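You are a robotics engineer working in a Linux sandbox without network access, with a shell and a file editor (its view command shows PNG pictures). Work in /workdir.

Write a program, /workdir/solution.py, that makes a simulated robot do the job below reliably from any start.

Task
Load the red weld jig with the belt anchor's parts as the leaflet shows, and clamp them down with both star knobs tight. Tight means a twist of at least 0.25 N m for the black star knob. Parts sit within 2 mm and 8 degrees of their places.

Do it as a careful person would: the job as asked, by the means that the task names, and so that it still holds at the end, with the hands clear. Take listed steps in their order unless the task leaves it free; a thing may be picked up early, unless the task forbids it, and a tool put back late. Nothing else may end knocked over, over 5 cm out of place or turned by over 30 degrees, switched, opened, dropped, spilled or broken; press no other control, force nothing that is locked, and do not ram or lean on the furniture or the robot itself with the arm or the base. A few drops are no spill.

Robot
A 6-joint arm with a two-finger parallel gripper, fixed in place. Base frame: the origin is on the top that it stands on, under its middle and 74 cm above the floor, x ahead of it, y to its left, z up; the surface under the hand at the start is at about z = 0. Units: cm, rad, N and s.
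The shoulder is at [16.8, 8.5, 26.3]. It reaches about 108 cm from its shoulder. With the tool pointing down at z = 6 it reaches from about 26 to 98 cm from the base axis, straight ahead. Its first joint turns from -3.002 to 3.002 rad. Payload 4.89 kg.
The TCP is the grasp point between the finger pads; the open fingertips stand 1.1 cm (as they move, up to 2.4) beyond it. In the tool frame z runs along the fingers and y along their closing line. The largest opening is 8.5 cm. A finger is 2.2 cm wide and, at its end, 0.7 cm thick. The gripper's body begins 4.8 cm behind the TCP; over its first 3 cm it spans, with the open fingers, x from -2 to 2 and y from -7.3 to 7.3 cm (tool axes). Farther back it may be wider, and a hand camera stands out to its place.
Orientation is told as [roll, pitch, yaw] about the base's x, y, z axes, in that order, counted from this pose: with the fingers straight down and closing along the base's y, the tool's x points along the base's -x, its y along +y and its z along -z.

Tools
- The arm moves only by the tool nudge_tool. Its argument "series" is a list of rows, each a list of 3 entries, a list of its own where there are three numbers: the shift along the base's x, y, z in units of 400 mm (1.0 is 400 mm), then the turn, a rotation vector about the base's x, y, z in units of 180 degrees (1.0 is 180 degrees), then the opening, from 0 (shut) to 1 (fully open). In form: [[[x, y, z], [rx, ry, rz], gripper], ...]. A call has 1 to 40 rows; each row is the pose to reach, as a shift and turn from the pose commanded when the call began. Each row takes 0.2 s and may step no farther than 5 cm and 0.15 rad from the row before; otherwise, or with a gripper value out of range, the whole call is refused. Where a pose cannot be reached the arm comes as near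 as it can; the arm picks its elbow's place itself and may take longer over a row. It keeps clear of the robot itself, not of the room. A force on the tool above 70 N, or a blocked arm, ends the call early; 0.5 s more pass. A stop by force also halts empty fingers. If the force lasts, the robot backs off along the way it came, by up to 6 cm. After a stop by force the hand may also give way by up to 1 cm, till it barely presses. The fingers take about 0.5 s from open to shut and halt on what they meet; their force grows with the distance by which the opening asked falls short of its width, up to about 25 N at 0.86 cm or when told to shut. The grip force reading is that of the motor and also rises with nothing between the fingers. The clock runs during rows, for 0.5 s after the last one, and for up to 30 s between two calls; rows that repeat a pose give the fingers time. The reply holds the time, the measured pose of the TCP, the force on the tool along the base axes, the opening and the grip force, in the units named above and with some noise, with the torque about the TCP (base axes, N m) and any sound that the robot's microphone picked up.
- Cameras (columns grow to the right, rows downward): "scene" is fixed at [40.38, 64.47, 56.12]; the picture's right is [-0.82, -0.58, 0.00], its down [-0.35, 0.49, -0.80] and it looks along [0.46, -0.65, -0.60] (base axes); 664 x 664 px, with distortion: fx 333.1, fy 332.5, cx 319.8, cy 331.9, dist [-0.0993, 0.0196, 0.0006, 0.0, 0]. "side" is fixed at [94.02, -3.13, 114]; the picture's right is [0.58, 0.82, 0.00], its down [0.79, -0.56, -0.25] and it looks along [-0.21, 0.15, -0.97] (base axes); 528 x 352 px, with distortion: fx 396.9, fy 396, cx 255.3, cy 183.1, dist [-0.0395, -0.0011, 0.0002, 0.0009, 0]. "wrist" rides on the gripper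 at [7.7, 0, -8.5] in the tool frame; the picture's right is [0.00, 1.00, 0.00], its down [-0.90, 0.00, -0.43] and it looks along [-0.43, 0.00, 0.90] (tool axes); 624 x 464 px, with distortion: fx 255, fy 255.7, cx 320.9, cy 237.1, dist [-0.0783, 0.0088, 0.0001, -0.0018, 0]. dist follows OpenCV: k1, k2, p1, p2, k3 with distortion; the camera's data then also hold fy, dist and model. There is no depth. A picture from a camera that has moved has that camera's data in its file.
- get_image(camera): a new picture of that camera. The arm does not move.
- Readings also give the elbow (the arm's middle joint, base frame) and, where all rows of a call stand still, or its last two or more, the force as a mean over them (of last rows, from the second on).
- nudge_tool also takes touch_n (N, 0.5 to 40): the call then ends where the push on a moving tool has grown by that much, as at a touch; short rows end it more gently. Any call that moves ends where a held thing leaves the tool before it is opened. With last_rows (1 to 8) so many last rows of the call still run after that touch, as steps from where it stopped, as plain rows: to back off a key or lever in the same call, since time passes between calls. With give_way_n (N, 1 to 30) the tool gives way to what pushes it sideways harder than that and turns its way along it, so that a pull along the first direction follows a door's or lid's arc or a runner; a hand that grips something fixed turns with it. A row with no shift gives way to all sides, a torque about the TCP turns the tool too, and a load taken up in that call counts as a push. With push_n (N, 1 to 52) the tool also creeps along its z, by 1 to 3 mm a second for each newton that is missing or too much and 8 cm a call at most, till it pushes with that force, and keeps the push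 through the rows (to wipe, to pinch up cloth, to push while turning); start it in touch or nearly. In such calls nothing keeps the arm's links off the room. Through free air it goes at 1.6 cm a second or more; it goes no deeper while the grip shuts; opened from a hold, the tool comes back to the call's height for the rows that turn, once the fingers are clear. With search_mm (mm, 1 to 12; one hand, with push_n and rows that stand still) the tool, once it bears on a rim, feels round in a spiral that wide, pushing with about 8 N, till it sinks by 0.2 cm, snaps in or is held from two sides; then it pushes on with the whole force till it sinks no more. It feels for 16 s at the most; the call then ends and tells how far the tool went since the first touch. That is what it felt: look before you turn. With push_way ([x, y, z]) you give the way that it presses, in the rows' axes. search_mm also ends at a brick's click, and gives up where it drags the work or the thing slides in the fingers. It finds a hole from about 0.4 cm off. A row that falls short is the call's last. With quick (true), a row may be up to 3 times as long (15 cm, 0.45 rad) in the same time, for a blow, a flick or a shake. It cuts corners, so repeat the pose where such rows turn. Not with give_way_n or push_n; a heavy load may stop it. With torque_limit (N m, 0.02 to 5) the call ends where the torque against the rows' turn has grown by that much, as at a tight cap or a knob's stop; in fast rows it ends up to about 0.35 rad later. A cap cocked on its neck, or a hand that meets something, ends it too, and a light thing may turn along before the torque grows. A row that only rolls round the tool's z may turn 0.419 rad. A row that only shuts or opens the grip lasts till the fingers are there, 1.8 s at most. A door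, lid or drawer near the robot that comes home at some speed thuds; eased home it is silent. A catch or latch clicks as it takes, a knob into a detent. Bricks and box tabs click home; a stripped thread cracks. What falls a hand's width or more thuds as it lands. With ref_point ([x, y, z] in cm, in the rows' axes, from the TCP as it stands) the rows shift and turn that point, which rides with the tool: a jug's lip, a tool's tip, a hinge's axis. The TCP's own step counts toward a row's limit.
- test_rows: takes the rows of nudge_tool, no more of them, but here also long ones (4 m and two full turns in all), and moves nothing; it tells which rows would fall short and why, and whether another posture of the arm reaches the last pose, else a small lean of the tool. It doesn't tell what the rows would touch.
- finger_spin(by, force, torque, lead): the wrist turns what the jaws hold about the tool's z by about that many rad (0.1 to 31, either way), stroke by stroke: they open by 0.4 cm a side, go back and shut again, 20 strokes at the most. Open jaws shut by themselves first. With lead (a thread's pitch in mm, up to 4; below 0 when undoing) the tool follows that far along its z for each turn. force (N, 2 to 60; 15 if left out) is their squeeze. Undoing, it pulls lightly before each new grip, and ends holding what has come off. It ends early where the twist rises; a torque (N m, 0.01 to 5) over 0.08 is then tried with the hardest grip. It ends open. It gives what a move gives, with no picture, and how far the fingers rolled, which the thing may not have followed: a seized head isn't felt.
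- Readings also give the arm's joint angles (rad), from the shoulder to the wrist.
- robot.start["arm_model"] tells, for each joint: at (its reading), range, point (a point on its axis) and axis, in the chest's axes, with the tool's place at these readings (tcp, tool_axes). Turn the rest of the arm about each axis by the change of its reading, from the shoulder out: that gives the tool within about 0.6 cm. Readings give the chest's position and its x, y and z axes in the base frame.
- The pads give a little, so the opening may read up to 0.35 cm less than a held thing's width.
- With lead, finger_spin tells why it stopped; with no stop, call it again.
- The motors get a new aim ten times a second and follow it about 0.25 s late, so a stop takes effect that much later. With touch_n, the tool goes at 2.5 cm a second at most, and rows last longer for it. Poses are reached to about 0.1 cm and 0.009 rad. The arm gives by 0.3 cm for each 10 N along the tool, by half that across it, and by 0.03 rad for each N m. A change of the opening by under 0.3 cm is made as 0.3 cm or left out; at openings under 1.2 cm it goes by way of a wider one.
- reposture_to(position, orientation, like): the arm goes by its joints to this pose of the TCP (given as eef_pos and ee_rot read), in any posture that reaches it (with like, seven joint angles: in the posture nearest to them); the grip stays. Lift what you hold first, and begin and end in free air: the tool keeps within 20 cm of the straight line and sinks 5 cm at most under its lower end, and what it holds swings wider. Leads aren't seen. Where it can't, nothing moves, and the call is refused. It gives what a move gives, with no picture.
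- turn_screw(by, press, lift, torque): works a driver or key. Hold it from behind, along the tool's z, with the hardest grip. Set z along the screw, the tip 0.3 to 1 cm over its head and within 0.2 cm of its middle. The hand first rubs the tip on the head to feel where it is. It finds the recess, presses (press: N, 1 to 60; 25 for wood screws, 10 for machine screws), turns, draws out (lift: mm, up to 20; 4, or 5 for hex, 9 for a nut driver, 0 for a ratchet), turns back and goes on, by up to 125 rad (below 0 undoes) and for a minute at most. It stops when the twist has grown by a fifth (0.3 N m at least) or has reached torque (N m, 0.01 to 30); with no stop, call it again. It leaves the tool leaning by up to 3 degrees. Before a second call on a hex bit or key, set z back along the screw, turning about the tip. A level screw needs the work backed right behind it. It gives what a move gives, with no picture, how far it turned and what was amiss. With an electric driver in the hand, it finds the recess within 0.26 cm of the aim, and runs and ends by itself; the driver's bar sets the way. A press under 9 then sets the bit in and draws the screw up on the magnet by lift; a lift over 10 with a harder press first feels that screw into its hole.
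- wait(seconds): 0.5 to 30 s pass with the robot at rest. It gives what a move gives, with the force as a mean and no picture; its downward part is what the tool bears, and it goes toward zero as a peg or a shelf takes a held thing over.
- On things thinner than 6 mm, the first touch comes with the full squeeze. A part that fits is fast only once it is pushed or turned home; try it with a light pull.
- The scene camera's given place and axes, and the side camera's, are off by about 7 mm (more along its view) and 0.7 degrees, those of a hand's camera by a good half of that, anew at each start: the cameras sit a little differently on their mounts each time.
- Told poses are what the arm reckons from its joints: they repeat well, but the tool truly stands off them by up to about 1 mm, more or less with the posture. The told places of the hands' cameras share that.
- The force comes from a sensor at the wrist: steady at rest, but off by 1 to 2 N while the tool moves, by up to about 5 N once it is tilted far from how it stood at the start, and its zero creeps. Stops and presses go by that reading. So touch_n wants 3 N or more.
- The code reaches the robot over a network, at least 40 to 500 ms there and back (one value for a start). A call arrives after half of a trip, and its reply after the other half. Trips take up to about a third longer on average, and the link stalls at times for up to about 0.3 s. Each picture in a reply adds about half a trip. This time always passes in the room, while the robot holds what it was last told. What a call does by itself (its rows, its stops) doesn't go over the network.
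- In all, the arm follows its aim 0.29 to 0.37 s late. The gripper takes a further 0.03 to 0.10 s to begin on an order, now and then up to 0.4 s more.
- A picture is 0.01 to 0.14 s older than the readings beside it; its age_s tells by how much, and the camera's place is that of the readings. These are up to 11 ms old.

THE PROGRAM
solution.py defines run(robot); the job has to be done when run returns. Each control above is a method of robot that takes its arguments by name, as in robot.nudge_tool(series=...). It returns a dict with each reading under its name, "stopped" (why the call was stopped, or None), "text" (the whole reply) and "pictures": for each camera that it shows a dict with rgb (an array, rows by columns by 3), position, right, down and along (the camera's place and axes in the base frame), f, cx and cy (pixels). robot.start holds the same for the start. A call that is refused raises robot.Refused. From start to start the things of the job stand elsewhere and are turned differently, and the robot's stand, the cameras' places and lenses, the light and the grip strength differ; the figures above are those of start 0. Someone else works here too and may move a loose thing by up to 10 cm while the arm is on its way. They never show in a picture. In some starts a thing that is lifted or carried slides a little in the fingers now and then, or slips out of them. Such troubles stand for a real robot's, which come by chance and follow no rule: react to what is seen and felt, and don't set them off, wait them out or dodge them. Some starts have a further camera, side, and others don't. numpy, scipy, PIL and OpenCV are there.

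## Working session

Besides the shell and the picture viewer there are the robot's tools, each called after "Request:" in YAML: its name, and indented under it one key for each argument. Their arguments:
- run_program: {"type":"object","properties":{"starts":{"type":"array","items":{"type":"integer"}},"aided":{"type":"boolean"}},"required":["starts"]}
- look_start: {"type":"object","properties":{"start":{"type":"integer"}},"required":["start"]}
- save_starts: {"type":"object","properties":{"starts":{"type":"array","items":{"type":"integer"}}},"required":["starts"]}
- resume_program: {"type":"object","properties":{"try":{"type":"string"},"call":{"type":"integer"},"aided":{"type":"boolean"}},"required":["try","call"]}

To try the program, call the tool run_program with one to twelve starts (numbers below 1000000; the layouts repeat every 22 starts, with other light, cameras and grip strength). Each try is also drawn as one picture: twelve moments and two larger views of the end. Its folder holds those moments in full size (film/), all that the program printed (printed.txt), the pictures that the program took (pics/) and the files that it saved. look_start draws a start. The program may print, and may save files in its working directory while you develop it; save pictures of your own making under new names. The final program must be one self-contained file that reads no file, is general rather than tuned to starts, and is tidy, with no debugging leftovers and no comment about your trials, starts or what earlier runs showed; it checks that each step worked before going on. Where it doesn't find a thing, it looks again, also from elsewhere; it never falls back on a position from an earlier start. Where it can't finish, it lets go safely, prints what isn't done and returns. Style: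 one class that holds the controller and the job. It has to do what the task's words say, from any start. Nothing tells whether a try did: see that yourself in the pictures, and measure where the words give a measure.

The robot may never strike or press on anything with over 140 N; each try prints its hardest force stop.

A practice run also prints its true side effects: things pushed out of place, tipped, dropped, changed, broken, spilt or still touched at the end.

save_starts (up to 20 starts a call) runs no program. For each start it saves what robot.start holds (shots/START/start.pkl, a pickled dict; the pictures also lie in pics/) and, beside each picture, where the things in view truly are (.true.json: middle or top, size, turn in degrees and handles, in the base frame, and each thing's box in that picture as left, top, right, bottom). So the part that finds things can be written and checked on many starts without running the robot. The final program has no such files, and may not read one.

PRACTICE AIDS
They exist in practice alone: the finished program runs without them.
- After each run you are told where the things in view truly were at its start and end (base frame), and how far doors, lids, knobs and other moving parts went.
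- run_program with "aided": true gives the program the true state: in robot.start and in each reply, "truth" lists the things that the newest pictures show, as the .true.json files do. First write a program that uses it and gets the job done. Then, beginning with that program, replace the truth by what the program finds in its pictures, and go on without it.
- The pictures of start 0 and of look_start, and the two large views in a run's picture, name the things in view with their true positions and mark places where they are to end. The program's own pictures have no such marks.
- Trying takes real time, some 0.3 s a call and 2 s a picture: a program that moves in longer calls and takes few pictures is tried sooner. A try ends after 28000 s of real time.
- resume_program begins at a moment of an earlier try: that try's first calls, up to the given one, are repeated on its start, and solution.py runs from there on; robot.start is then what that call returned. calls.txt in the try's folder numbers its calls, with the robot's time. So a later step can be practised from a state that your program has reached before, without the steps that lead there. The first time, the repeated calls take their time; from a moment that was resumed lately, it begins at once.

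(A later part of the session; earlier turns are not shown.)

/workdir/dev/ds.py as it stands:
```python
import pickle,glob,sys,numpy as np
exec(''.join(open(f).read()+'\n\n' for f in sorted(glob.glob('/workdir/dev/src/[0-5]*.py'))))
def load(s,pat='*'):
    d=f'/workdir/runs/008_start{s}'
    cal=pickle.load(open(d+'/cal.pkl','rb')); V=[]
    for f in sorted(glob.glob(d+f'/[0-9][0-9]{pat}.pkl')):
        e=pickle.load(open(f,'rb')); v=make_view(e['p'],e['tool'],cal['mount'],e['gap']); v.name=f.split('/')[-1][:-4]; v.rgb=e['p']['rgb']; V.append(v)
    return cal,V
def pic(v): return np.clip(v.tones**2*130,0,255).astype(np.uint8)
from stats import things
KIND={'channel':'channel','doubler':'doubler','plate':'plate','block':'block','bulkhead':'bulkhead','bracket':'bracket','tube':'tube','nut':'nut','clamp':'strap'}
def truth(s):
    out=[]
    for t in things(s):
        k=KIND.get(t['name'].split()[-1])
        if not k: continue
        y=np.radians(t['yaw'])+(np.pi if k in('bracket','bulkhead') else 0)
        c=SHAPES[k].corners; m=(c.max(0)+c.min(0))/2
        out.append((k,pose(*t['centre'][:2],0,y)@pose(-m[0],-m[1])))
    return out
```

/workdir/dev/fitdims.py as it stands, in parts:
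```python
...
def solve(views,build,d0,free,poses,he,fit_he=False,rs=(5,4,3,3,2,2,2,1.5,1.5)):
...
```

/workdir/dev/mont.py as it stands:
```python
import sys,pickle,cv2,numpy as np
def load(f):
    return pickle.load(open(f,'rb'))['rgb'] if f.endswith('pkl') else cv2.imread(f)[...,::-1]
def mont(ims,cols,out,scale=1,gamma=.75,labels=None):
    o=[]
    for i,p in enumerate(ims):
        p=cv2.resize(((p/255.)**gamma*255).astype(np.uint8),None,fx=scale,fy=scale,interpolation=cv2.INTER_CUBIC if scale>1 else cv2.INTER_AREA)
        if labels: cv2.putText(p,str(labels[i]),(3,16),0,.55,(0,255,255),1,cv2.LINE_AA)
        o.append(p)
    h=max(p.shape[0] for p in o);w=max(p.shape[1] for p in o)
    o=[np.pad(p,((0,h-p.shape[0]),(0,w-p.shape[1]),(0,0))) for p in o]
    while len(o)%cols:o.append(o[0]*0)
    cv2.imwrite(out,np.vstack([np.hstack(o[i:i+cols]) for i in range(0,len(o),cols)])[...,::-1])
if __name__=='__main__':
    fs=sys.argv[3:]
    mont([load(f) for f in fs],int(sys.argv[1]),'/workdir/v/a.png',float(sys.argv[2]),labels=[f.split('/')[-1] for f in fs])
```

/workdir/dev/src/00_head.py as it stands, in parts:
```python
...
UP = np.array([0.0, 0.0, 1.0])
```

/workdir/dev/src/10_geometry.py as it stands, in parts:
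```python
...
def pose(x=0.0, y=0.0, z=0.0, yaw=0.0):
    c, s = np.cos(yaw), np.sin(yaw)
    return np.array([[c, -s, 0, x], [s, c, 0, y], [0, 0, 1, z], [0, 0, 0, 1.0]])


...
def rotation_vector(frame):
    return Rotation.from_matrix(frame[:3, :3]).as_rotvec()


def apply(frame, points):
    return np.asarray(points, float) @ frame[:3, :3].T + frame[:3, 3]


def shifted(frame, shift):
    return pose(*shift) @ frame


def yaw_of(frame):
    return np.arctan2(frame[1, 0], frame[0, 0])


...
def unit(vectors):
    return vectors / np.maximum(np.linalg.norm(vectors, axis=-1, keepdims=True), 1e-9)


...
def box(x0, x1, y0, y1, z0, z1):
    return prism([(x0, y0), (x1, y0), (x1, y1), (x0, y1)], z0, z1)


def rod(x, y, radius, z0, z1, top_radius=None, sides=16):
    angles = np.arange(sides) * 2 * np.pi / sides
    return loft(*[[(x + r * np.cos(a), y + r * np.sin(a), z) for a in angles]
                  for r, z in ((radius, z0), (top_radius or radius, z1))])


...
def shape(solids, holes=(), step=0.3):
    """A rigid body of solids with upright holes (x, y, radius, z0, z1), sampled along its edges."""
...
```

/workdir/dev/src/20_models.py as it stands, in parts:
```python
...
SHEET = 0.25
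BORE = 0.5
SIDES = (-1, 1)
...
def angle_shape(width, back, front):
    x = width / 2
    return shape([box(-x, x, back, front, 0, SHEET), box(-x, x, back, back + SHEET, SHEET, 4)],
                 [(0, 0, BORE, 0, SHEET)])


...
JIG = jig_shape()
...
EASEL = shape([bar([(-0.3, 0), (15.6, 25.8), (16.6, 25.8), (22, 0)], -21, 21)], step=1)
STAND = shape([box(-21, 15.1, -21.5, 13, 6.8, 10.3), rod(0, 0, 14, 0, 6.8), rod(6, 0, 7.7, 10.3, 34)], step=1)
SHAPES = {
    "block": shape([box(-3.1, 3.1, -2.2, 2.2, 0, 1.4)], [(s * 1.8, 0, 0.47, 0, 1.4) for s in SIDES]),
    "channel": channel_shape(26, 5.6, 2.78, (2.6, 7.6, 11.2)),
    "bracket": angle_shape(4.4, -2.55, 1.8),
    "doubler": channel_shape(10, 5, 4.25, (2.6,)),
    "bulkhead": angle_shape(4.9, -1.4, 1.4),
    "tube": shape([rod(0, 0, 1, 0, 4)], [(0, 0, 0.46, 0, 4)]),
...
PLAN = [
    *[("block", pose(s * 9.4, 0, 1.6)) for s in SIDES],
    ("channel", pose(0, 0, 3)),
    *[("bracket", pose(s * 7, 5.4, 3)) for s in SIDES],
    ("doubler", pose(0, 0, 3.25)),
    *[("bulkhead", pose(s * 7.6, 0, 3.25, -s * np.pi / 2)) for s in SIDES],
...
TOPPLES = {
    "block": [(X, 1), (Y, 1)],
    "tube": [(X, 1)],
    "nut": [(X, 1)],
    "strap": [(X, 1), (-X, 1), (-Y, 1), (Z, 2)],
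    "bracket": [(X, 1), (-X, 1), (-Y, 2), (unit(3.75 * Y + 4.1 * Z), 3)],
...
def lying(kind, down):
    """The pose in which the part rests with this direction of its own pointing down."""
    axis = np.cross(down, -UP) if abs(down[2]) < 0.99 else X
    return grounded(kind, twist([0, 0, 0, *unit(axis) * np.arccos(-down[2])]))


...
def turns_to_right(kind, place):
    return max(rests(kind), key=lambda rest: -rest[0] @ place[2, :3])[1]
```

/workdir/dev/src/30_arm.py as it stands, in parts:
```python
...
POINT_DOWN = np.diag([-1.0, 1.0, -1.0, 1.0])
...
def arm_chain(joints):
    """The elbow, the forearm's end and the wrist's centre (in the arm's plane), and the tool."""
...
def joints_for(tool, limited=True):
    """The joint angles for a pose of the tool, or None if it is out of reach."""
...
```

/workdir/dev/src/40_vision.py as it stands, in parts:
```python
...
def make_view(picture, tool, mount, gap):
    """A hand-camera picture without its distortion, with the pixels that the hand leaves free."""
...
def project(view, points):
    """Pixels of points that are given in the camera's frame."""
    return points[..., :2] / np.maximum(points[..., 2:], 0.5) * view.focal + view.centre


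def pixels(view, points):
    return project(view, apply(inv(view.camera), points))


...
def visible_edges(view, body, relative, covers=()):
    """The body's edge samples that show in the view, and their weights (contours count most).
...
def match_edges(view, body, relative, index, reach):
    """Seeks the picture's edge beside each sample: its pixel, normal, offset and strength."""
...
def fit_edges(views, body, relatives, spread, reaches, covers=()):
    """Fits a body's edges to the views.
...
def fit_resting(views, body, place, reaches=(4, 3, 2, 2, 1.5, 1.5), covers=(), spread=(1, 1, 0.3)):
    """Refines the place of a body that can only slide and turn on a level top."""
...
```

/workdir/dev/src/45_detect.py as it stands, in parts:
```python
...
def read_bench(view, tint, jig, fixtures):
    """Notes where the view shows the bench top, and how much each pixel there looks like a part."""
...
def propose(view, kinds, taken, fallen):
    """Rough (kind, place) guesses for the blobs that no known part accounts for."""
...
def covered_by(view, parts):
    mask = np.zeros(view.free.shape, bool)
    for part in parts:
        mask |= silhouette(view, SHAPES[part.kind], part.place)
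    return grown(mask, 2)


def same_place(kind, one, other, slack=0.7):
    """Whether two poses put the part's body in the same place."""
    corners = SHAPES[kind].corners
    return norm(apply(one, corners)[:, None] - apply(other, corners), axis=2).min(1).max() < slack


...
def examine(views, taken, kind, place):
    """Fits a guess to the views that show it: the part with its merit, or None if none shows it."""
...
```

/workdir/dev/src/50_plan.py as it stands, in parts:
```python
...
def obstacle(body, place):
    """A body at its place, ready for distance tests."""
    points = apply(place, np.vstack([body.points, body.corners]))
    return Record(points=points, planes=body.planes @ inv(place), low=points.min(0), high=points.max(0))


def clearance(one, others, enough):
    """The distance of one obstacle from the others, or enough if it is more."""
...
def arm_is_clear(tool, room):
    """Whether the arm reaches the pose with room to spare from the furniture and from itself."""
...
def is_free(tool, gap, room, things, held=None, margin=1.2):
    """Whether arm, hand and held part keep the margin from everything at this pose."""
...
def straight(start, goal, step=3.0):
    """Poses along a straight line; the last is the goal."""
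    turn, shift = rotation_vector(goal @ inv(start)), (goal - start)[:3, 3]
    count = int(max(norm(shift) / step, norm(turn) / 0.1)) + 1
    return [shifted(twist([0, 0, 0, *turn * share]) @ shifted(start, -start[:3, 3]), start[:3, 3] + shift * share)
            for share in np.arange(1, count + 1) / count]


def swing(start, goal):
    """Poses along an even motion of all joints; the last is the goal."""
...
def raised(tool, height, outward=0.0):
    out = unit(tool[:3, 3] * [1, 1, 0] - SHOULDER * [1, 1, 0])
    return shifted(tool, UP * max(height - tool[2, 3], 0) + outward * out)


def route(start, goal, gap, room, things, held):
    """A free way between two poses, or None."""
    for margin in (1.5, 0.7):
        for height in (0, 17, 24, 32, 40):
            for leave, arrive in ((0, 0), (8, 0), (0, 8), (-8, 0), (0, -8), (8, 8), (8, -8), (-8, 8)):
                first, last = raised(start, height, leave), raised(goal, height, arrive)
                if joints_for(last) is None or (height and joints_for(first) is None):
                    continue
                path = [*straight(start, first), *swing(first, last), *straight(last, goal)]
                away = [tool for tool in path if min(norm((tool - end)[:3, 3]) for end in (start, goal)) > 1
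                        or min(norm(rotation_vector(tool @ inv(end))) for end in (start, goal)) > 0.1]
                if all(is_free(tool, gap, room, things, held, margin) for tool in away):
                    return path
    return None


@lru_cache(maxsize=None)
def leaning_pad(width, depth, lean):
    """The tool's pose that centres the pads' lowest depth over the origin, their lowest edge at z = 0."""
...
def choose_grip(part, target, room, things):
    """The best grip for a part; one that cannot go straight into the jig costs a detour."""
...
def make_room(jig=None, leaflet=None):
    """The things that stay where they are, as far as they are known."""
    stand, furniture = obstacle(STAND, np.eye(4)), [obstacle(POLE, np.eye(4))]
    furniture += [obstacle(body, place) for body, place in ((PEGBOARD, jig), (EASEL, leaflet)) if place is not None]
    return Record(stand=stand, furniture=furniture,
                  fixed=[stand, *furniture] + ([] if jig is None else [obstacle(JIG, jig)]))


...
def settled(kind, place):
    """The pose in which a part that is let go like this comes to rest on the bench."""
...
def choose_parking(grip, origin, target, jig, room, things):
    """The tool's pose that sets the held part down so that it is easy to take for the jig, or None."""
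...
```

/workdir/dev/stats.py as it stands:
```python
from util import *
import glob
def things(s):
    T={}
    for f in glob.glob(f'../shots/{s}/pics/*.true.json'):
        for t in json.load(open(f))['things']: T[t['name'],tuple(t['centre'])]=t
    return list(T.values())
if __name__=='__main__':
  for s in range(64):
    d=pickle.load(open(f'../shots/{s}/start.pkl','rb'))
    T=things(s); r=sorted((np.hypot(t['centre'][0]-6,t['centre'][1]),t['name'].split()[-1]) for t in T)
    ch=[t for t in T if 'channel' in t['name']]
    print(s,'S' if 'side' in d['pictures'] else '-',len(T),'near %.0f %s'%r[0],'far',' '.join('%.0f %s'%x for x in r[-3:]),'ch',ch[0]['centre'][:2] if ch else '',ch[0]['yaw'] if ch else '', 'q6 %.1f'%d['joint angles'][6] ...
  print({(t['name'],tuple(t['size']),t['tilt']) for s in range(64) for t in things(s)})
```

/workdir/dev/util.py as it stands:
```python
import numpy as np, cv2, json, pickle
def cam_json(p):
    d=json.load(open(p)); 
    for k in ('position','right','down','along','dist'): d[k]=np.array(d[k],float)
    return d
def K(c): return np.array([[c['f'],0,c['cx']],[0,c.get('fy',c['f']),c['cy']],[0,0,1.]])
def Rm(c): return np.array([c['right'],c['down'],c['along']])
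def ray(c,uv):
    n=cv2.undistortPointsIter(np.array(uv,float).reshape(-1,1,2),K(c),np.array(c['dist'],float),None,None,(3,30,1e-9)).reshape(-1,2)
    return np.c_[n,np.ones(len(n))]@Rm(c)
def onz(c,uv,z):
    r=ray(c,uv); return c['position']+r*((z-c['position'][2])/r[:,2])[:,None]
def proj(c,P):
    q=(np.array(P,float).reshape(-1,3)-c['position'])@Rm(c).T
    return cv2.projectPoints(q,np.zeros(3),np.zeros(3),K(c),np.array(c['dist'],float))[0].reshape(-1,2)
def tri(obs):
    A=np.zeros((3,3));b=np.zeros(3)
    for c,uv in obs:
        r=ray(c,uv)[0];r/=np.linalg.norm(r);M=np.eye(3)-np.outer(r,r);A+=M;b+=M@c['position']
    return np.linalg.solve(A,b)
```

View /workdir/v/a.png

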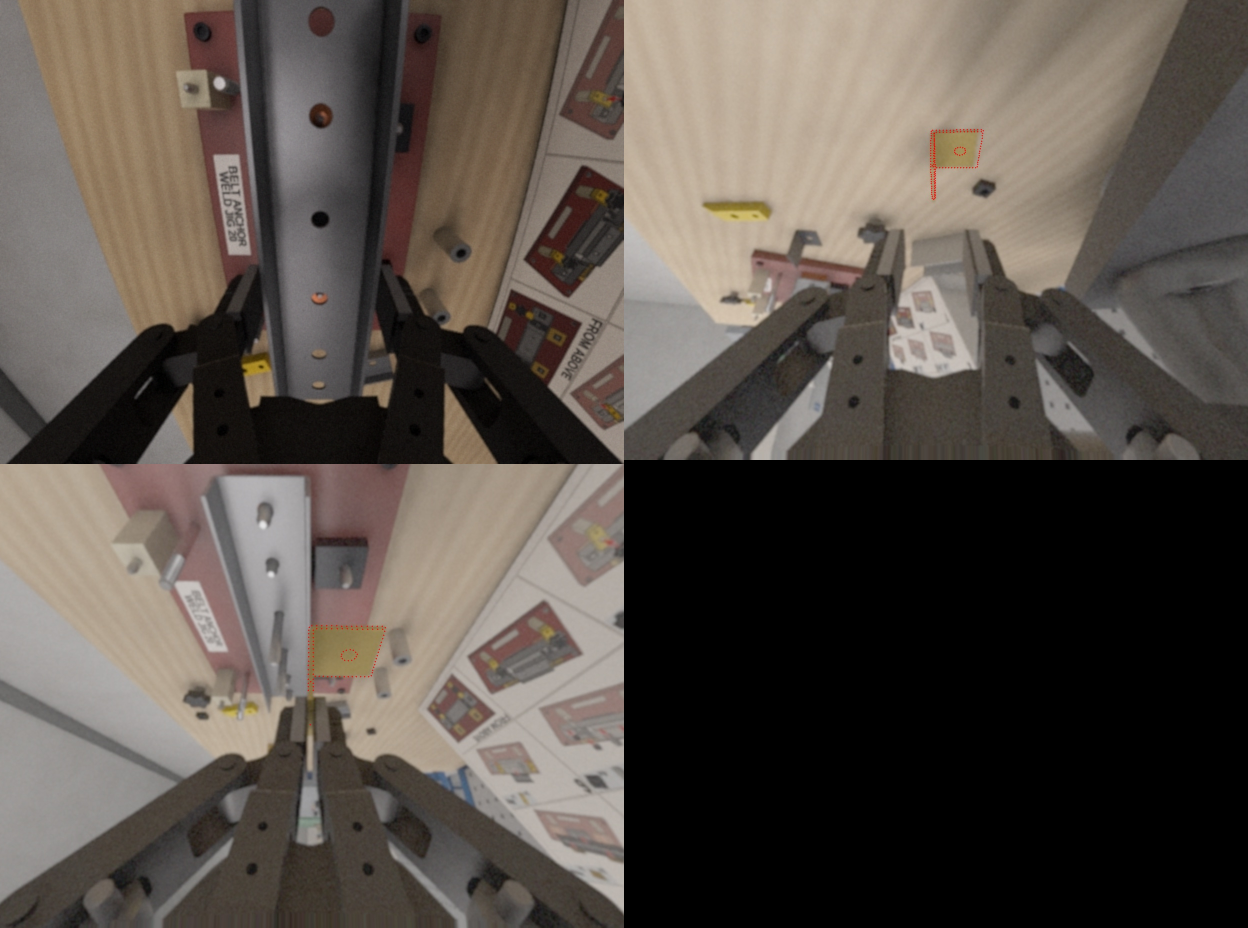

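```bash
cd /workdir/dev; cat > rp.py <<'E'
from ds import *
import json,os
from mont import mont
class U(pickle.Unpickler):
    def find_class(s,m,n): return super().find_class(m,n)
class Run:
    def __init__(s,name):
        s.d=glob.glob(f'/workdir/runs/{name}')[0]; s.calls=[int(os.path.basename(f)[1:-4]) for f in sorted(glob.glob(s.d+'/v[0-9]*.pkl'))]
        s.pics=sorted(f for f in glob.glob(s.d+'/pics/*_wrist.png') if '/000_' not in f)
        s.states={int(f.split('_c')[-1][:-4]):f for f in glob.glob(s.d+'/st*.pkl')}
    def state(s,call): return Record(**pickle.load(open(s.states[max([c for c in s.states if c<=call] or [min(s.states)])],'rb')))
    def view(s,call,bench=True):
        e=pickle.load(open(s.d+'/v%03d.pkl'%call,'rb')); st=s.state(call)
        if 'p' in e: p=e['p']
        else:
            f=s.pics[len(s.pics)-len(s.calls)+s.calls.index(call)]; p=json.load(open(f[:-4]+'.json')); p['rgb']=cv2.imread(f)[...,::-1].copy()
        v=make_view(p,e['tool'],st.mount,e['gap']); v.e=e
        if bench: read_bench(v,st.tint,st.jig,[(JIG,st.jig),(EASEL,st.leaflet),(STAND,np.eye(4))])
        return v
def over(v,items,centre=None,half=70,scale=3):
    im=cv2.resize(np.clip(v.tones*150,0,255).astype(np.uint8),None,fx=scale,fy=scale,interpolation=cv2.INTER_CUBIC)
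    for k,pl in items:
        rel=inv(v.camera)@pl; b=SHAPES[k] if isinstance(k,str) else k
        for q in project(v,apply(rel,b.points[visible_edges(v,b,rel)[0]])): cv2.circle(im,tuple(np.rint((q+.5)*scale-.5).astype(int)),1,(255,0,0),-1)
    if centre is None: return im
    c=(pixels(v,np.array(centre,float))*scale).astype(int); h=half*scale; im=cv2.copyMakeBorder(im,h,h,h,h,0); c=np.clip(c,0,np.array(im.shape[1::-1])-2*h)
    return im[c[1]:c[1]+2*h,c[0]:c[0]+2*h]
def show(ims,cols=4,scale=1): mont(ims,cols,'/workdir/v/a.png',scale,gamma=1)
def desc(p): return '%s %s yaw %.0f down %s m%.2f'%(p.kind,p.place[:2,3].round(1),57.3*yaw_of(p.place),(-p.place[2,:3]).round(1),p.merit)
E
cat > t1.py <<'E'
from rp import *
r=Run('010_start11'); print(r.calls,len(r.pics))
V=[r.view(c) for c in (76,78)]; st=r.state(76); known=[p for p in st.loose if not (p.kind=='bracket' and p.place[0,3]<50)]
taken=[covered_by(v,known) for v in V]; C=[]
for v,m in zip(V,taken):
    for k,pl in propose(v,['bracket'],m,['bracket']):
        c=examine(V,taken,k,pl)
        if c and c.merit>0.1: C.append(c); print(desc(c))
C.sort(key=lambda c:-c.merit)
show([over(v,[(c.kind,c.place)],[25,-8,1],50) for v in V for c in C[:4]])
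E
python3 t1.py
```

```text
[3, 5, 7, 9, 11, 13, 15, 17, 19, 21, 23, 25, 32, 37, 39, 46, 51, 53, 60, 65, 67, 76, 78, 80, 87, 89, 94, 99, 104, 109, 119, 121, 123, 135, 137, 139, 146, 151] 38
bracket [25.5 -8.5] yaw -15 down [-0. -0. -1.] m0.25
bracket [24.6 -8.6] yaw 73 down [-0. -0. -1.] m0.38
bracket [26.2 -9. ] yaw -104 down [-0. -0. -1.] m0.28
bracket [27.2 -9.3] yaw -105 down [-0. -1. -0.] m0.61
bracket [ 24.9 -11. ] yaw 165 down [-0. -1. -0.] m0.19
bracket [23.4 -8.3] yaw 76 down [-0. -1. -0.] m0.27
bracket [24.6 -8.6] yaw 73 down [-0. -0. -1.] m0.38
bracket [25.5 -8.5] yaw -15 down [-0. -0. -1.] m0.25
bracket [27.2 -9.3] yaw -105 down [-0. -1. -0.] m0.61
bracket [ 24.3 -10.6] yaw 157 down [-0. -1. -0.] m0.22
```

View /workdir/v/a.png

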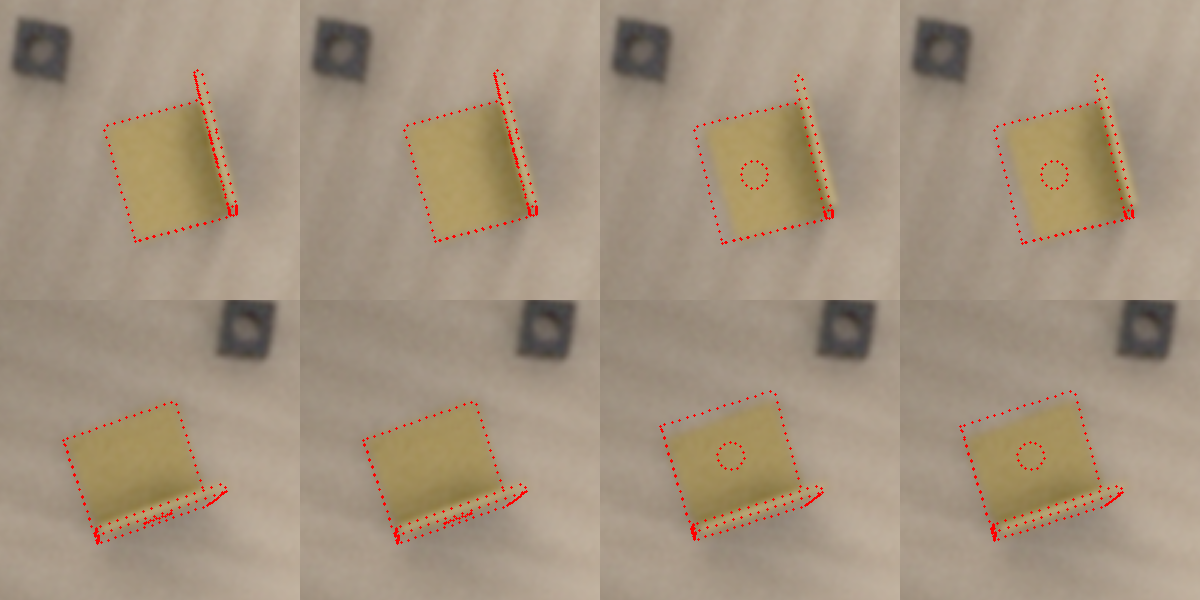

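```bash
cd /workdir/dev; sed -n '44,50p;174,178p' ../runs/010_start1/calls.txt | cut -c1-200; cat > ../solution.py <<'E'
def show(o):
    print(' '.join(l for l in o['text'].split('\n') if not l.startswith(('joint','elbow','chest','ee_rot'))), '|', o['stopped'], [k for k in o if k not in ('t','eef_pos','ee_rot','text','ft_force','ft_torque')])
def run(robot):
    show(robot.start)
    still=[[[0,0,0],[0,0,0],0.0]]
    for _ in range(2):
        show(robot.nudge_tool(series=still*5,push_n=10,push_way=[0,0,-1],search_mm=3))
E
```

```text
44 101.0 s nudge_tool
45 105.7 s nudge_tool
46 105.9 s get_image
47 107.3 s nudge_tool
48 112.6 s nudge_tool
49 115.1 s nudge_tool
50 116.7 s nudge_tool
174 406.6 s get_image
175 408.1 s nudge_tool
176 412.2 s nudge_tool
177 414.5 s nudge_tool
178 416.2 s nudge_tool
```

Request:
resume_program:
  try: "010_start1"
  call: 48

```text
start 1: the program ran to its end; ended at 120 s after 2 calls; force stops 2, the hardest at 70 N; side effects: jig backing1 is still touched; picture: runs/011_start1/film.png
truly, at the start (base frame, cm): long channel middle [63.4, 1.5, 1.4], turned 40.0 degrees; deep doubler middle [21.4, 7.0, 2.1], turned -25.0 degrees; shallow closing plate middle [63.0, 45.1, 0.7], turned -97.0 degrees; copper backing block middle [31.0, 12.4, 0.7], turned -119.0 degrees; black bulkhead middle [50.0, -12.3, 2.0], turned -117.0 degrees; gold angle bracket middle [31.1, -3.1, 2.0], turned -13.0 degrees; crush tube middle [19.0, -4.5, 2.0], turned -116.0 degrees; square weld nut middle [33.1, -12.6, 0.5], turned 132.0 degrees; square weld nut middle [45.5, -23.0, 0.5], turned -168.0 degrees; yellow strap clamp middle [22.7, -19.6, 0.7], turned -176.0 degrees; copper backing block middle [69.2, 36.5, 0.7], turned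 57.0 degrees; black bulkhead middle [43.1, 25.0, 2.0], turned 44.0 degrees; gold angle bracket middle [79.8, 36.4, 2.0], turned 168.0 degrees; crush tube middle [78.0, 22.8, 2.0], turned -153.0 degrees; square weld nut middle [71.1, 23.4, 0.5], turned -104.0 degrees; square weld nut middle [49.7, 35.3, 0.5], turned -108.0 degrees
truly, at the end (base frame, cm): long channel middle [63.4, 1.5, 1.4], turned 40.0 degrees; deep doubler middle [21.4, 7.0, 2.1], turned -25.0 degrees; shallow closing plate middle [63.0, 45.1, 0.7], turned -97.0 degrees; copper backing block middle [31.0, 12.4, 0.7], turned -119.0 degrees; black bulkhead middle [50.0, -12.3, 2.0], turned -117.0 degrees; gold angle bracket middle [31.1, -3.1, 2.0], turned -13.0 degrees; crush tube middle [19.0, -4.5, 2.0], turned -116.0 degrees; square weld nut middle [33.1, -12.6, 0.5], turned 132.0 degrees; square weld nut middle [45.5, -23.0, 0.5], turned -168.0 degrees; yellow strap clamp middle [22.7, -19.6, 0.7], turned -176.0 degrees; copper backing block middle [43.2, 7.2, 2.3], turned -135.0 degrees; black bulkhead middle [43.1, 25.0, 2.0], turned 44.0 degrees; gold angle bracket middle [79.8, 36.4, 2.0], turned 168.0 degrees; crush tube middle [78.0, 22.8, 2.0], turned -153.0 degrees; square weld nut middle [71.1, 23.4, 0.5], turned -104.0 degrees; square weld nut middle [49.7, 35.3, 0.5], turned -108.0 degrees
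t: 112.6 eef_pos: [42.24, 6.22, 7.02] ft_force: [-0.6, -0.3, -3.8] ft_torque: [-0.09, 0.02, -0.03] finger_gap: 4.39 finger_force: 38.0 stopped in row 23: the force on the tool changed by as much as was asked; the commanded pose now lies on the row's line, as far along as the tool got | stopped in row 23: the force on the tool changed by as much as was asked; the commanded pose now lies on the row's line, as far along as the tool got ['stopped', 'finger_gap', 'finger_force', 'joint angles', 'elbow', "joints allow a turn about the tool's z of", 'chest position', 'chest axes', 'stopped in row 23', 'pictures', 'arm_model']
t: 119.1 eef_pos: [42.24, 6.23, 4.02] ft_force: [6.5, -2.3, 0.7] mean force: [-1.56, -1.68, -0.28] ft_torque: [0.1, -0.24, -0.07] finger_gap: 4.39 finger_force: 37.8 the tool went since the first touch: [-0.02, 0.0, -0.21] stops so far: 1, the hardest at 70 N stopped in row 5: the force on the tool passed its limit at 70 N (the readings are from after the stop); the commanded pose is now the measured one | stopped in row 5: the force on the tool passed its limit at 70 N (the readings are from after the stop); the commanded pose is now the measured one ['stopped', 'mean force', 'finger_gap', 'finger_force', 'joint angles', 'elbow', "joints allow a turn about the tool's z of", 'the tool went since the first touch', 'chest position', 'chest axes', 'stops so far', 'stopped in row 5', 'pictures']
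t: 120.4 eef_pos: [42.23, 6.19, 4.03] ft_force: [0.5, -1.2, -5.5] mean force: [-0.14, -1.55, 4.53] ft_torque: [-0.07, -0.13, -0.12] finger_gap: 4.39 finger_force: 37.7 stops so far: 2, the hardest at 70 N stopped in row 4: the force on the tool passed its limit at 70 N (the readings are from after the stop); the commanded pose is now the measured one | stopped in row 4: the force on the tool passed its limit at 70 N (the readings are from after the stop); the commanded pose is now the measured one ['stopped', 'mean force', 'finger_gap', 'finger_force', 'joint angles', 'elbow', "joints allow a turn about the tool's z of", 'chest position', 'chest axes', 'stops so far', 'stopped in row 4', 'pictures']
```

```bash
cd /workdir/dev; cat > ../solution.py <<'E'
import numpy as np
np.set_printoptions(precision=2,suppress=True)
def run(robot):
    cmd=np.array(robot.start['eef_pos']); S={'o':robot.start}
    def go(pts,**k):
        here=np.array(S['o']['eef_pos'])
        S['o']=o=robot.nudge_tool(series=[[((np.array(p)-here)/40).tolist(),[0,0,0],0.0] for p in pts],**k); return o
    ex=np.array([1,1,0])/2**.5
    for off in (0,0.1):
      top=np.array([42.24,6.22,7.9])+off*ex
      for step,touch in ((0.15,7),(0.07,7),(0.15,12),(0.07,12),(0.15,20)):
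        go([top*[1,1,0]+[0,0,z] for z in np.linspace(S['o']['eef_pos'][2],7.9,6)]+[top]*2); f0=np.array(S['o']['ft_force'])
        o=go([top-[0,0,d] for d in np.arange(step,2.0,step)],touch_n=touch)
        print(off,step,touch,'stop' if o['stopped'] else 'ok',o['eef_pos'],np.array(o['ft_force'])-f0,o.get('stops so far',''))
      go([top*[1,1,0]+[0,0,z] for z in np.linspace(S['o']['eef_pos'][2],7.9,6)]+[top]*2); f0=np.array(S['o']['mean force'])
      for z in np.arange(7.5,6.2,-0.2):
        o=robot.nudge_tool(series=[[[0,0,-(0.4 if z==7.5 else 0.2)*k/4/40],[0,0,0],0.0] for k in (1,2,3,4,4,4,4)]); S['o']=o
        print('  z %.1f'%z,o['eef_pos'],np.array(o['mean force'])-f0,o['ft_torque'],o['stopped'] or '')
E
```

```text
(no output)
```

Request:
resume_program:
  try: "010_start1"
  call: 48

```text
start 1: the program ran to its end; ended at 219 s after 36 calls; force stops 0; side effects: jig backing1 is still touched; picture: runs/012_start1/film.png
truly, at the start (base frame, cm): long channel middle [63.4, 1.5, 1.4], turned 40.0 degrees; deep doubler middle [21.4, 7.0, 2.1], turned -25.0 degrees; shallow closing plate middle [63.0, 45.1, 0.7], turned -97.0 degrees; copper backing block middle [31.0, 12.4, 0.7], turned -119.0 degrees; black bulkhead middle [50.0, -12.3, 2.0], turned -117.0 degrees; gold angle bracket middle [31.1, -3.1, 2.0], turned -13.0 degrees; crush tube middle [19.0, -4.5, 2.0], turned -116.0 degrees; square weld nut middle [33.1, -12.6, 0.5], turned 132.0 degrees; square weld nut middle [45.5, -23.0, 0.5], turned -168.0 degrees; yellow strap clamp middle [22.7, -19.6, 0.7], turned -176.0 degrees; copper backing block middle [69.2, 36.5, 0.7], turned 57.0 degrees; black bulkhead middle [43.1, 25.0, 2.0], turned 44.0 degrees; gold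 angle bracket middle [79.8, 36.4, 2.0], turned 168.0 degrees; crush tube middle [78.0, 22.8, 2.0], turned -153.0 degrees; square weld nut middle [71.1, 23.4, 0.5], turned -104.0 degrees; square weld nut middle [49.7, 35.3, 0.5], turned -108.0 degrees
truly, at the end (base frame, cm): long channel middle [63.4, 1.5, 1.4], turned 40.0 degrees; deep doubler middle [21.4, 7.0, 2.1], turned -25.0 degrees; shallow closing plate middle [63.0, 45.1, 0.7], turned -97.0 degrees; copper backing block middle [31.0, 12.4, 0.7], turned -119.0 degrees; black bulkhead middle [50.0, -12.3, 2.0], turned -117.0 degrees; gold angle bracket middle [31.1, -3.1, 2.0], turned -13.0 degrees; crush tube middle [19.0, -4.5, 2.0], turned -116.0 degrees; square weld nut middle [33.1, -12.6, 0.5], turned 132.0 degrees; square weld nut middle [45.5, -23.0, 0.5], turned -168.0 degrees; yellow strap clamp middle [22.7, -19.6, 0.7], turned -176.0 degrees; copper backing block middle [43.2, 7.2, 4.3], turned -135.0 degrees; black bulkhead middle [43.1, 25.0, 2.0], turned 44.0 degrees; gold angle bracket middle [79.8, 36.4, 2.0], turned 168.0 degrees; crush tube middle [78.0, 22.8, 2.0], turned -153.0 degrees; square weld nut middle [71.1, 23.4, 0.5], turned -104.0 degrees; square weld nut middle [49.7, 35.3, 0.5], turned -108.0 degrees
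0 0.15 7 ok [42.27, 6.24, 5.98] [-0.2  0.1  0.9] 
0 0.07 7 ok [42.25, 6.21, 5.94] [-0.2  0.1  0.5] 
0 0.15 12 ok [42.22, 6.21, 5.91] [ 0.  -0.1  0.7] 
0 0.07 12 ok [42.25, 6.24, 5.97] [ 0.  -0.6  0.6] 
0 0.15 20 ok [42.26, 6.22, 5.95] [-0.5  0.1  0.9] 
  z 7.5 [42.25, 6.26, 7.44] [0.18 0.03 0.08] [-0.06, 0.07, 0.0] 
  z 7.3 [42.24, 6.25, 7.31] [0.26 0.22 0.03] [-0.07, 0.04, 0.01] 
  z 7.1 [42.21, 6.2, 7.05] [0.27 0.23 0.08] [-0.11, 0.06, -0.02] 
  z 6.9 [42.23, 6.23, 6.88] [ 0.46 -0.02  0.16] [-0.03, 0.05, 0.01] 
  z 6.7 [42.21, 6.24, 6.71] [ 0.27  0.11 -0.09] [-0.07, 0.04, 0.0] 
  z 6.5 [42.24, 6.25, 6.46] [ 0.35 -0.06  0.16] [-0.05, 0.01, -0.01] 
  z 6.3 [42.26, 6.26, 6.3] [-0.23 -0.27  0.52] [-0.1, 0.04, -0.01] 
0.1 0.15 7 stop [42.24, 6.25, 6.49] [-0.1 -1.1  0. ] 
0.1 0.07 7 ok [42.25, 6.23, 5.98] [-2.8 -3.9  2.5] 
0.1 0.15 12 ok [42.26, 6.24, 6.0] [-1.4 -4.1  2.5] 
0.1 0.07 12 ok [42.27, 6.21, 5.98] [-3.9 -3.4  1.9] 
0.1 0.15 20 ok [42.25, 6.24, 6.03] [-2.8 -3.4  2.1] 
  z 7.5 [42.41, 6.36, 7.46] [-0.19 -0.48  0.11] [-0.01, 0.03, -0.01] 
  z 7.3 [42.35, 6.32, 7.27] [-1.93 -2.08  2.38] [-0.08, 0.1, -0.02] 
  z 7.1 [42.32, 6.3, 7.2] [-3.41 -3.88  4.81] [-0.13, 0.15, -0.01] 
  z 6.9 [42.27, 6.26, 7.03] [-6.45 -5.2   7.15] [-0.23, 0.27, -0.01] 
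  z 6.7 [42.28, 6.25, 6.66] [-6.58 -6.36  3.37] [-0.23, 0.21, -0.01] 
  z 6.5 [42.26, 6.26, 6.51] [-6.12 -6.2   3.48] [-0.27, 0.19, -0.01] 
  z 6.3 [42.25, 6.26, 6.29] [-5.48 -6.29  3.85] [-0.26, 0.18, -0.03]
```

```bash
cd /workdir/dev; cat > t2.py <<'E'
from rp import *
import ds
np.set_printoptions(precision=2,suppress=True,linewidth=200)
for name in ('010_start1','010_start11'):
  r=Run(name)
  for f in sorted(glob.glob(r.d+'/o*_seen.jpg')):
    c=int(f.split('/o')[-1][:3]); st=r.state(c); v=r.view(c,False)
    pt=apply(v.tool,[0,0,10]); p=min(st.loose,key=lambda p:norm(p.place[:2,3]-pt[:2]))
    if norm(p.place[:2,3]-pt[:2])>5 or c>360: continue
    t0=v.tones.copy(); out=[]
    for e in (0.5,1,2.2):
        v.tones=np.float32((t0**2)**e/(2*e))
        place=fit_resting([v],SHAPES[p.kind],p.place)[0]
        x,s=fit_edges([v],SHAPES[p.kind],lambda x:[inv(v.camera)@pose(*x[:3])@place@pose(yaw=x[3])],(1,1,1,.1),(3,2,2,1.5,1.5,1.5))
        out.append('z %5.2f s %.2f'%(x[2],s))
    print(name,c,'%-9s'%p.kind,' | '.join(out))
E
python3 t2.py
```

```text
010_start1 25 block     z -0.07 s 0.87 | z -0.07 s 0.87 | z -0.17 s 0.76
010_start1 39 knob      z -0.10 s 0.26 | z -0.14 s 0.25 | z  0.03 s 0.24
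010_start1 78 block     z -0.14 s 0.88 | z -0.17 s 0.78 | z -0.26 s 0.61
010_start1 92 channel   z  0.02 s 0.77 | z  0.03 s 0.72 | z  0.02 s 0.60
010_start1 106 bracket   z -0.46 s 0.78 | z -0.46 s 0.73 | z -0.51 s 0.64
010_start1 120 bracket   z  0.09 s 0.80 | z  0.02 s 0.68 | z -0.11 s 0.51
010_start1 134 doubler   z  0.06 s 0.81 | z  0.01 s 0.81 | z -0.07 s 0.78
010_start1 153 bulkhead  z -0.19 s 0.76 | z -0.10 s 0.70 | z  0.28 s 0.61
010_start1 167 bulkhead  z -0.10 s 0.90 | z -0.01 s 0.88 | z  0.25 s 0.65
010_start1 196 tube      z  0.20 s 0.61 | z  0.26 s 0.56 | z  0.31 s 0.41
010_start1 210 tube      z  0.27 s 0.75 | z  0.31 s 0.74 | z  0.19 s 0.76
010_start1 223 tube      z  0.18 s 0.53 | z  0.25 s 0.52 | z  0.39 s 0.45
010_start1 237 nut       z -0.00 s 0.91 | z  0.20 s 0.84 | z  0.59 s 0.72
010_start1 251 nut       z  0.10 s 0.91 | z  0.29 s 0.85 | z  0.73 s 0.74
010_start1 265 nut       z  0.03 s 0.89 | z  0.26 s 0.84 | z  0.64 s 0.73
010_start1 279 nut       z -0.05 s 0.90 | z  0.25 s 0.80 | z  0.68 s 0.72
010_start1 293 plate     z -0.06 s 0.73 | z -0.07 s 0.69 | z -0.11 s 0.54
010_start1 309 strap     z  0.00 s 0.95 | z  0.09 s 0.92 | z -0.44 s 0.81
010_start1 323 strap     z -0.16 s 0.88 | z -0.05 s 0.91 | z -0.10 s 0.71
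010_start1 353 knob      z -0.27 s 0.22 | z -0.15 s 0.17 | z -0.00 s 0.08
010_start1 359 knob      z  0.08 s 0.83 | z  0.19 s 0.82 | z  0.41 s 0.73
010_start11 25 block     z -0.07 s 0.79 | z -0.02 s 0.79 | z  0.11 s 0.65
010_start11 39 block     z -0.12 s 0.81 | z -0.08 s 0.88 | z  0.03 s 0.86
010_start11 53 channel   z  0.04 s 0.71 | z  0.05 s 0.67 | z  0.10 s 0.54
010_start11 67 bracket   z -0.23 s 0.88 | z -0.29 s 0.87 | z -0.50 s 0.84
010_start11 80 bracket   z -0.03 s 0.33 | z -0.04 s 0.32 | z -0.14 s 0.22
010_start11 123 bracket   z -0.23 s 0.59 | z -0.09 s 0.55 | z  0.08 s 0.51
```

```bash
cd /workdir/dev; cat > t3.py <<'E'
from rp import *
from scipy.optimize import minimize
np.set_printoptions(precision=3,suppress=True,linewidth=200)
D={}
for name in ('010_start1','010_start11'):
  r=Run(name)
  for f in sorted(glob.glob(r.d+'/o*_se??.jpg')):
    c=int(f.split('/o')[-1][:3]); st=r.state(c-1); v=r.view(c,False)
    if 'seen' in f:
        pt=apply(v.tool,[0,0,10]); p=min(st.loose,key=lambda p:norm(p.place[:2,3]-pt[:2])); cov=[]
        if norm(p.place[:2,3]-pt[:2])>5 or c>360: continue
    else:
        k,t=PLAN[len(st.loaded)]
        if name.endswith('11') and c==151: t=PLAN[3][1]
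        p=Record(kind=k,place=st.jig@t); cov=[(JIG,st.jig)]+[(SHAPES[q.kind],q.place) for q in st.loaded]
    place,s=fit_resting([v],SHAPES[p.kind],p.place,covers=cov)
    if s>.58: D.setdefault(p.kind,[]).append((v,place,cov))
def ang(q):
    w,b,f,h=q; return shape([box(-w/2,w/2,b,f,0,SHEET),box(-w/2,w/2,b,b+SHEET,SHEET,h)],[(0,0,BORE,0,SHEET)],step=.31)
M={'bracket':(ang,[4.4,-2.55,1.8,4]),'bulkhead':(ang,[4.9,-1.4,1.4,4]),
 'block':(lambda q:shape([box(-q[0]/2,q[0]/2,-q[1]/2,q[1]/2,0,q[2])],[(s*q[3],0,q[4],0,q[2]) for s in SIDES]),[6.2,4.4,1.4,1.8,.47]),
 'tube':(lambda q:shape([rod(0,0,q[0],0,q[1])],[(0,0,q[2],0,q[1])]),[1,4,.46])}
for k,(mk,q0) in M.items():
    q=np.array(q0,float); print(k,len(D[k]))
    for it in range(4):
        b=mk(q); bs=[mk(q+1e-3*e) for e in np.eye(len(q))]; H=np.eye(len(q))*4; g=np.zeros(len(q)); S=[]
        if any(len(x.points)!=len(b.points) for x in bs): q+=.002; continue
        for v,place,cov in D[k]:
            place,s=fit_resting([v],b,place,(2,2,1.5),cov); S.append(s); rel=inv(v.camera)@place; idx,w=visible_edges(v,b,rel,cov)
            found,n,off,st=match_edges(v,b,rel,idx,2); res=lambda P,rel:((project(v,apply(rel,P[idx]))-found)*n).sum(1)
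            r0=res(b.points,rel); J=np.array([(res(x.points,rel)-r0)/1e-3 for x in bs]+[(res(b.points,rel@pose(*e*1e-3))-r0)/1e-3 for e in np.eye(4)[[0,1,3]]]).T
            W=w*st/(1+(r0/1.0)**2); A=J.T@(W[:,None]*J)+np.eye(J.shape[1])*1e-3; B=-J.T@(W*r0); m=len(q); K=A[:m,m:]@inv(A[m:,m:])
            H+=A[:m,:m]-K@A[m:,:m]; g+=B[:m]-K@B[m:]
        q+=np.linalg.solve(H,g); print('  ',q,'%.3f'%np.mean(S))
E
python3 t3.py; python3 -c "
from stats import things
print({(t['name'],tuple(t['size'])) for s in range(4) for t in things(s)})"
```

```text
bracket 6
   [ 4.362 -2.546  1.782  4.066] 0.800
   [ 4.359 -2.546  1.777  4.071] 0.820
   [ 4.359 -2.548  1.774  4.071] 0.820
   [ 4.358 -2.546  1.775  4.072] 0.819
bulkhead 4
   [ 4.875 -1.398  1.387  4.036] 0.854
   [ 4.873 -1.398  1.385  4.036] 0.860
   [ 4.875 -1.398  1.385  4.036] 0.857
   [ 4.874 -1.398  1.385  4.036] 0.859
block 8
   [6.216 4.377 1.354 1.804 0.466] 0.823
   [6.223 4.375 1.333 1.806 0.461] 0.855
   [6.226 4.376 1.327 1.804 0.458] 0.858
   [6.227 4.378 1.324 1.801 0.456] 0.856
tube 4
   [1.012 4.057 0.456] 0.737
   [1.016 4.037 0.457] 0.741
   [1.016 4.029 0.457] 0.742
   [1.016 4.031 0.457] 0.742
{('crush tube', (2.0, 2.0, 4.0)), ('deep doubler', (10.0, 5.0, 4.3)), ('copper backing block', (6.2, 4.4, 1.4)), ('black bulkhead', (4.9, 2.8, 4.0)), ('square weld nut', (1.9, 1.9, 1.0)), ('gold angle bracket', (4.4, 4.3, 4.0)), ('yellow strap clamp', (2.2, 7.1, 1.4)), ('shallow closing plate', (10.0, 5.0, 1.5)), ('long channel', (26.0, 5.6, 2.8))}
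```

```bash
cd /workdir/dev; python3 - <<'E'
p='src/45_detect.py'; s=open(p).read()
s=s.replace('''    """Whether two poses put the part's body in the same place."""
    corners = SHAPES[kind].corners
    return norm(''','''    """Whether two poses put the part's body in the same place, the same way up."""
    corners = SHAPES[kind].corners
    return abs(one[2, 2] - other[2, 2]) < 0.5 and norm(''')
open(p,'w').write(s)
p='src/20_models.py'; s=open(p).read()
s=s.replace("angle_shape(4.4, -2.55, 1.8)","angle_shape(4.36, -2.55, 1.78)").replace("angle_shape(4.9, -1.4, 1.4)","angle_shape(4.86, -1.4, 1.385)").replace("back + SHEET, SHEET, 4)]","back + SHEET, SHEET, 4.04)]")
open(p,'w').write(s)
E
cat > t4.py <<'E'
from rp import *
np.set_printoptions(precision=2,suppress=True,linewidth=200)
r=Run('010_start11'); st=r.state(151); tool=r.view(151,False).tool
p=[p for p in st.loose if p.kind=='bracket'][0]; th=lambda but=None:[obstacle(SHAPES[q.kind],q.place) for q in st.loose+st.loaded if q is not but]
g=choose_grip(p,st.jig@PLAN[4][1],st.room,th(p)); goal=shifted(p.place@inv(g.hold),g.lift.way*9)
print(joints_for(tool),joints_for(goal),goal[:3,3],g.cost)
for h in (0,17,24,32,40):
    a,b=raised(tool,h),raised(goal,h); path=[*straight(tool,a),*swing(a,b),*straight(b,goal)]
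    print(h,''.join('j' if joints_for(t) is None else 'a' if not arm_is_clear(t,st.room) else '.' if is_free(t,3,st.room,th(),None,.7) else 'x' for t in path),joints_for(b,False))
E
python3 t4.py
```

```text
[ 0.09  0.3   1.98  2.28  1.57 -0.7 ] [-0.22  0.55  2.14  2.54  2.58 -1.4 ] [ 50.65 -17.16  13.32] 8.741953086108817
0 ........aaa.. [-0.22  0.55  2.14  2.54  2.58 -1.4 ]
17 ........aaa... [-0.22  0.46  2.13  2.44  2.58 -1.4 ]
24 ..........aaa..... [-0.22  0.3   2.09  2.25  2.58 -1.4 ]
32 ............aaa........ [-0.22  0.16  2.01  2.03  2.58 -1.4 ]
40 ..............aaa.......... [-0.22  0.07  1.88  1.81  2.58 -1.4 ]
```

```bash
cd /workdir/dev; python3 - <<'E'
p='src/50_plan.py'; s=open(p).read()
old=s[s.index("def route"):s.index("@lru_cache(maxsize=None)\ndef leaning_pad")]
new='''def straight_wrist(tool):
    """The tool's pose with the arm as it is, but without the wrist's sideways bend."""
    joints = joints_for(tool, False)
    return arm_chain([*joints[:4], np.pi / 2, joints[5]])[3]


def route(start, goal, gap, room, things, held):
    """A free way between two poses, or None."""
    def at_an_end(tool):
        return any(norm((tool - end)[:3, 3]) < 1 and norm(rotation_vector(tool @ inv(end))) < 0.1 for end in (start, goal))

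    sidesteps = ((0, 0), (8, 0), (0, 8), (-8, 0), (0, -8), (8, 8), (8, -8), (-8, 8))
    for margin, height, (leave, arrive), bent in product((1.5, 0.7), (0, 17, 24, 32, 42), sidesteps, (True, False)):
        first, last = raised(start, height, leave), raised(goal, height, arrive)
        if joints_for(last) is None or (height and joints_for(first) is None):
            continue
        stops = [first, last] if bent else [first, straight_wrist(first), straight_wrist(last), last]
        path = [*straight(start, first), *(tool for leg in zip(stops, stops[1:]) for tool in swing(*leg)),
                *straight(last, goal)]
        if all(at_an_end(tool) or is_free(tool, gap, room, things, held, margin) for tool in path):
            return path
    return None


'''
s=s.replace(old,new); open(p,'w').write(s)
E
cat > t5.py <<'E'
from ds import *
import time
np.set_printoptions(precision=2,suppress=True,linewidth=200)
rng=np.random.default_rng(int(sys.argv[1])); t0=time.time(); N=0
while time.time()-t0<500:
    s=rng.integers(11); w=pickle.load(open(f'worlds/{s}.pkl','rb')); room=make_room(w['jig'],w['leaflet']); i=rng.integers(19); k,t=PLAN[i]; T=w['jig']@t
    parts=[Record(kind=a,place=p) for a,p in w['parts']]; me=[p for p in parts if p.kind==k][-1]; later={a for a,_ in PLAN[i:]}
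    others=[p for p in parts if p is not me and p.kind in later]+[Record(kind=a,place=w['jig']@b) for a,b in PLAN[:i]]; things=[obstacle(SHAPES[o.kind],o.place) for o in others]
    down,n=TOPPLES[k][rng.integers(len(TOPPLES[k]))]
    if k=='channel' and down[0]>.9: continue
    xy=me.place[:2,3]; xy=xy+rng.normal(0,3,2)+unit(w['jig'][:2,3]-xy)*rng.uniform(0,5)
    me=Record(kind=k,place=pose(*xy,0,rng.uniform(0,7))@lying(k,down))
    if clearance(obstacle(SHAPES[k],me.place),things+room.fixed,.1)<.05: continue
    tool=pose(*w['jig'][:2,3],18,rng.uniform(-1.5,1.5))@POINT_DOWN; o=[]; t1=time.time(); N+=1
    for step in range(8):
        g=choose_grip(me,T,room,things)
        if g is None: o.append('NOGRIP r%.0f'%norm(me.place[:2,3]-[6,0])); break
        a=shifted(me.place@inv(g.hold),g.lift.way*9)
        if route(tool,a,max(g.lift.gap,3),room,things+[obstacle(SHAPES[k],me.place)],None) is None: o.append('NOWAY1'); break
        g.hold=g.squared; g.skew=0
        if g.direct: o.append('ok'); break
        b=choose_parking(g,a[:3,3],T,w['jig'],room,things)
        if b is None: o.append('NOSPOT'); break
        if route(a,shifted(b,UP*9),g.width,room,things,g) is None: o.append('NOWAY2'); break
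        me=Record(kind=k,place=settled(k,b@g.hold)); tool=shifted(b,UP*9); o.append(str(turns_to_right(k,me.place)))
        if route(tool,pose(*me.place[:2,3],22,0)@POINT_DOWN,8.5,room,things,None) is None: o.append('NOWAY3')
    if o[-1]!='ok' or len(o)>n+2 or 'NOWAY3' in o or time.time()-t1>40: print(s,k,down.round(1),n,' '.join(o),'%.0fs'%(time.time()-t1),flush=True)
print(N)
E
(python3 t5.py 1 > o1.txt & python3 t5.py 2 > o2.txt; wait); cat o1.txt o2.txt
```

```text
Still running in the background as job /tmp/bash_jobs.1000/6ba3a1d9ae62 (pid 3723).
```

```bash
cd /workdir/dev; cat o1.txt o2.txt; ps aux | grep t5 | head -3
```

```text
4 tube [1. 0. 0.] 1 0 0 0 0 0 0 0 0 589s
3
agent     3819  0.0  0.0   4320  2696 ?        S    06:59   0:00 grep t5
```

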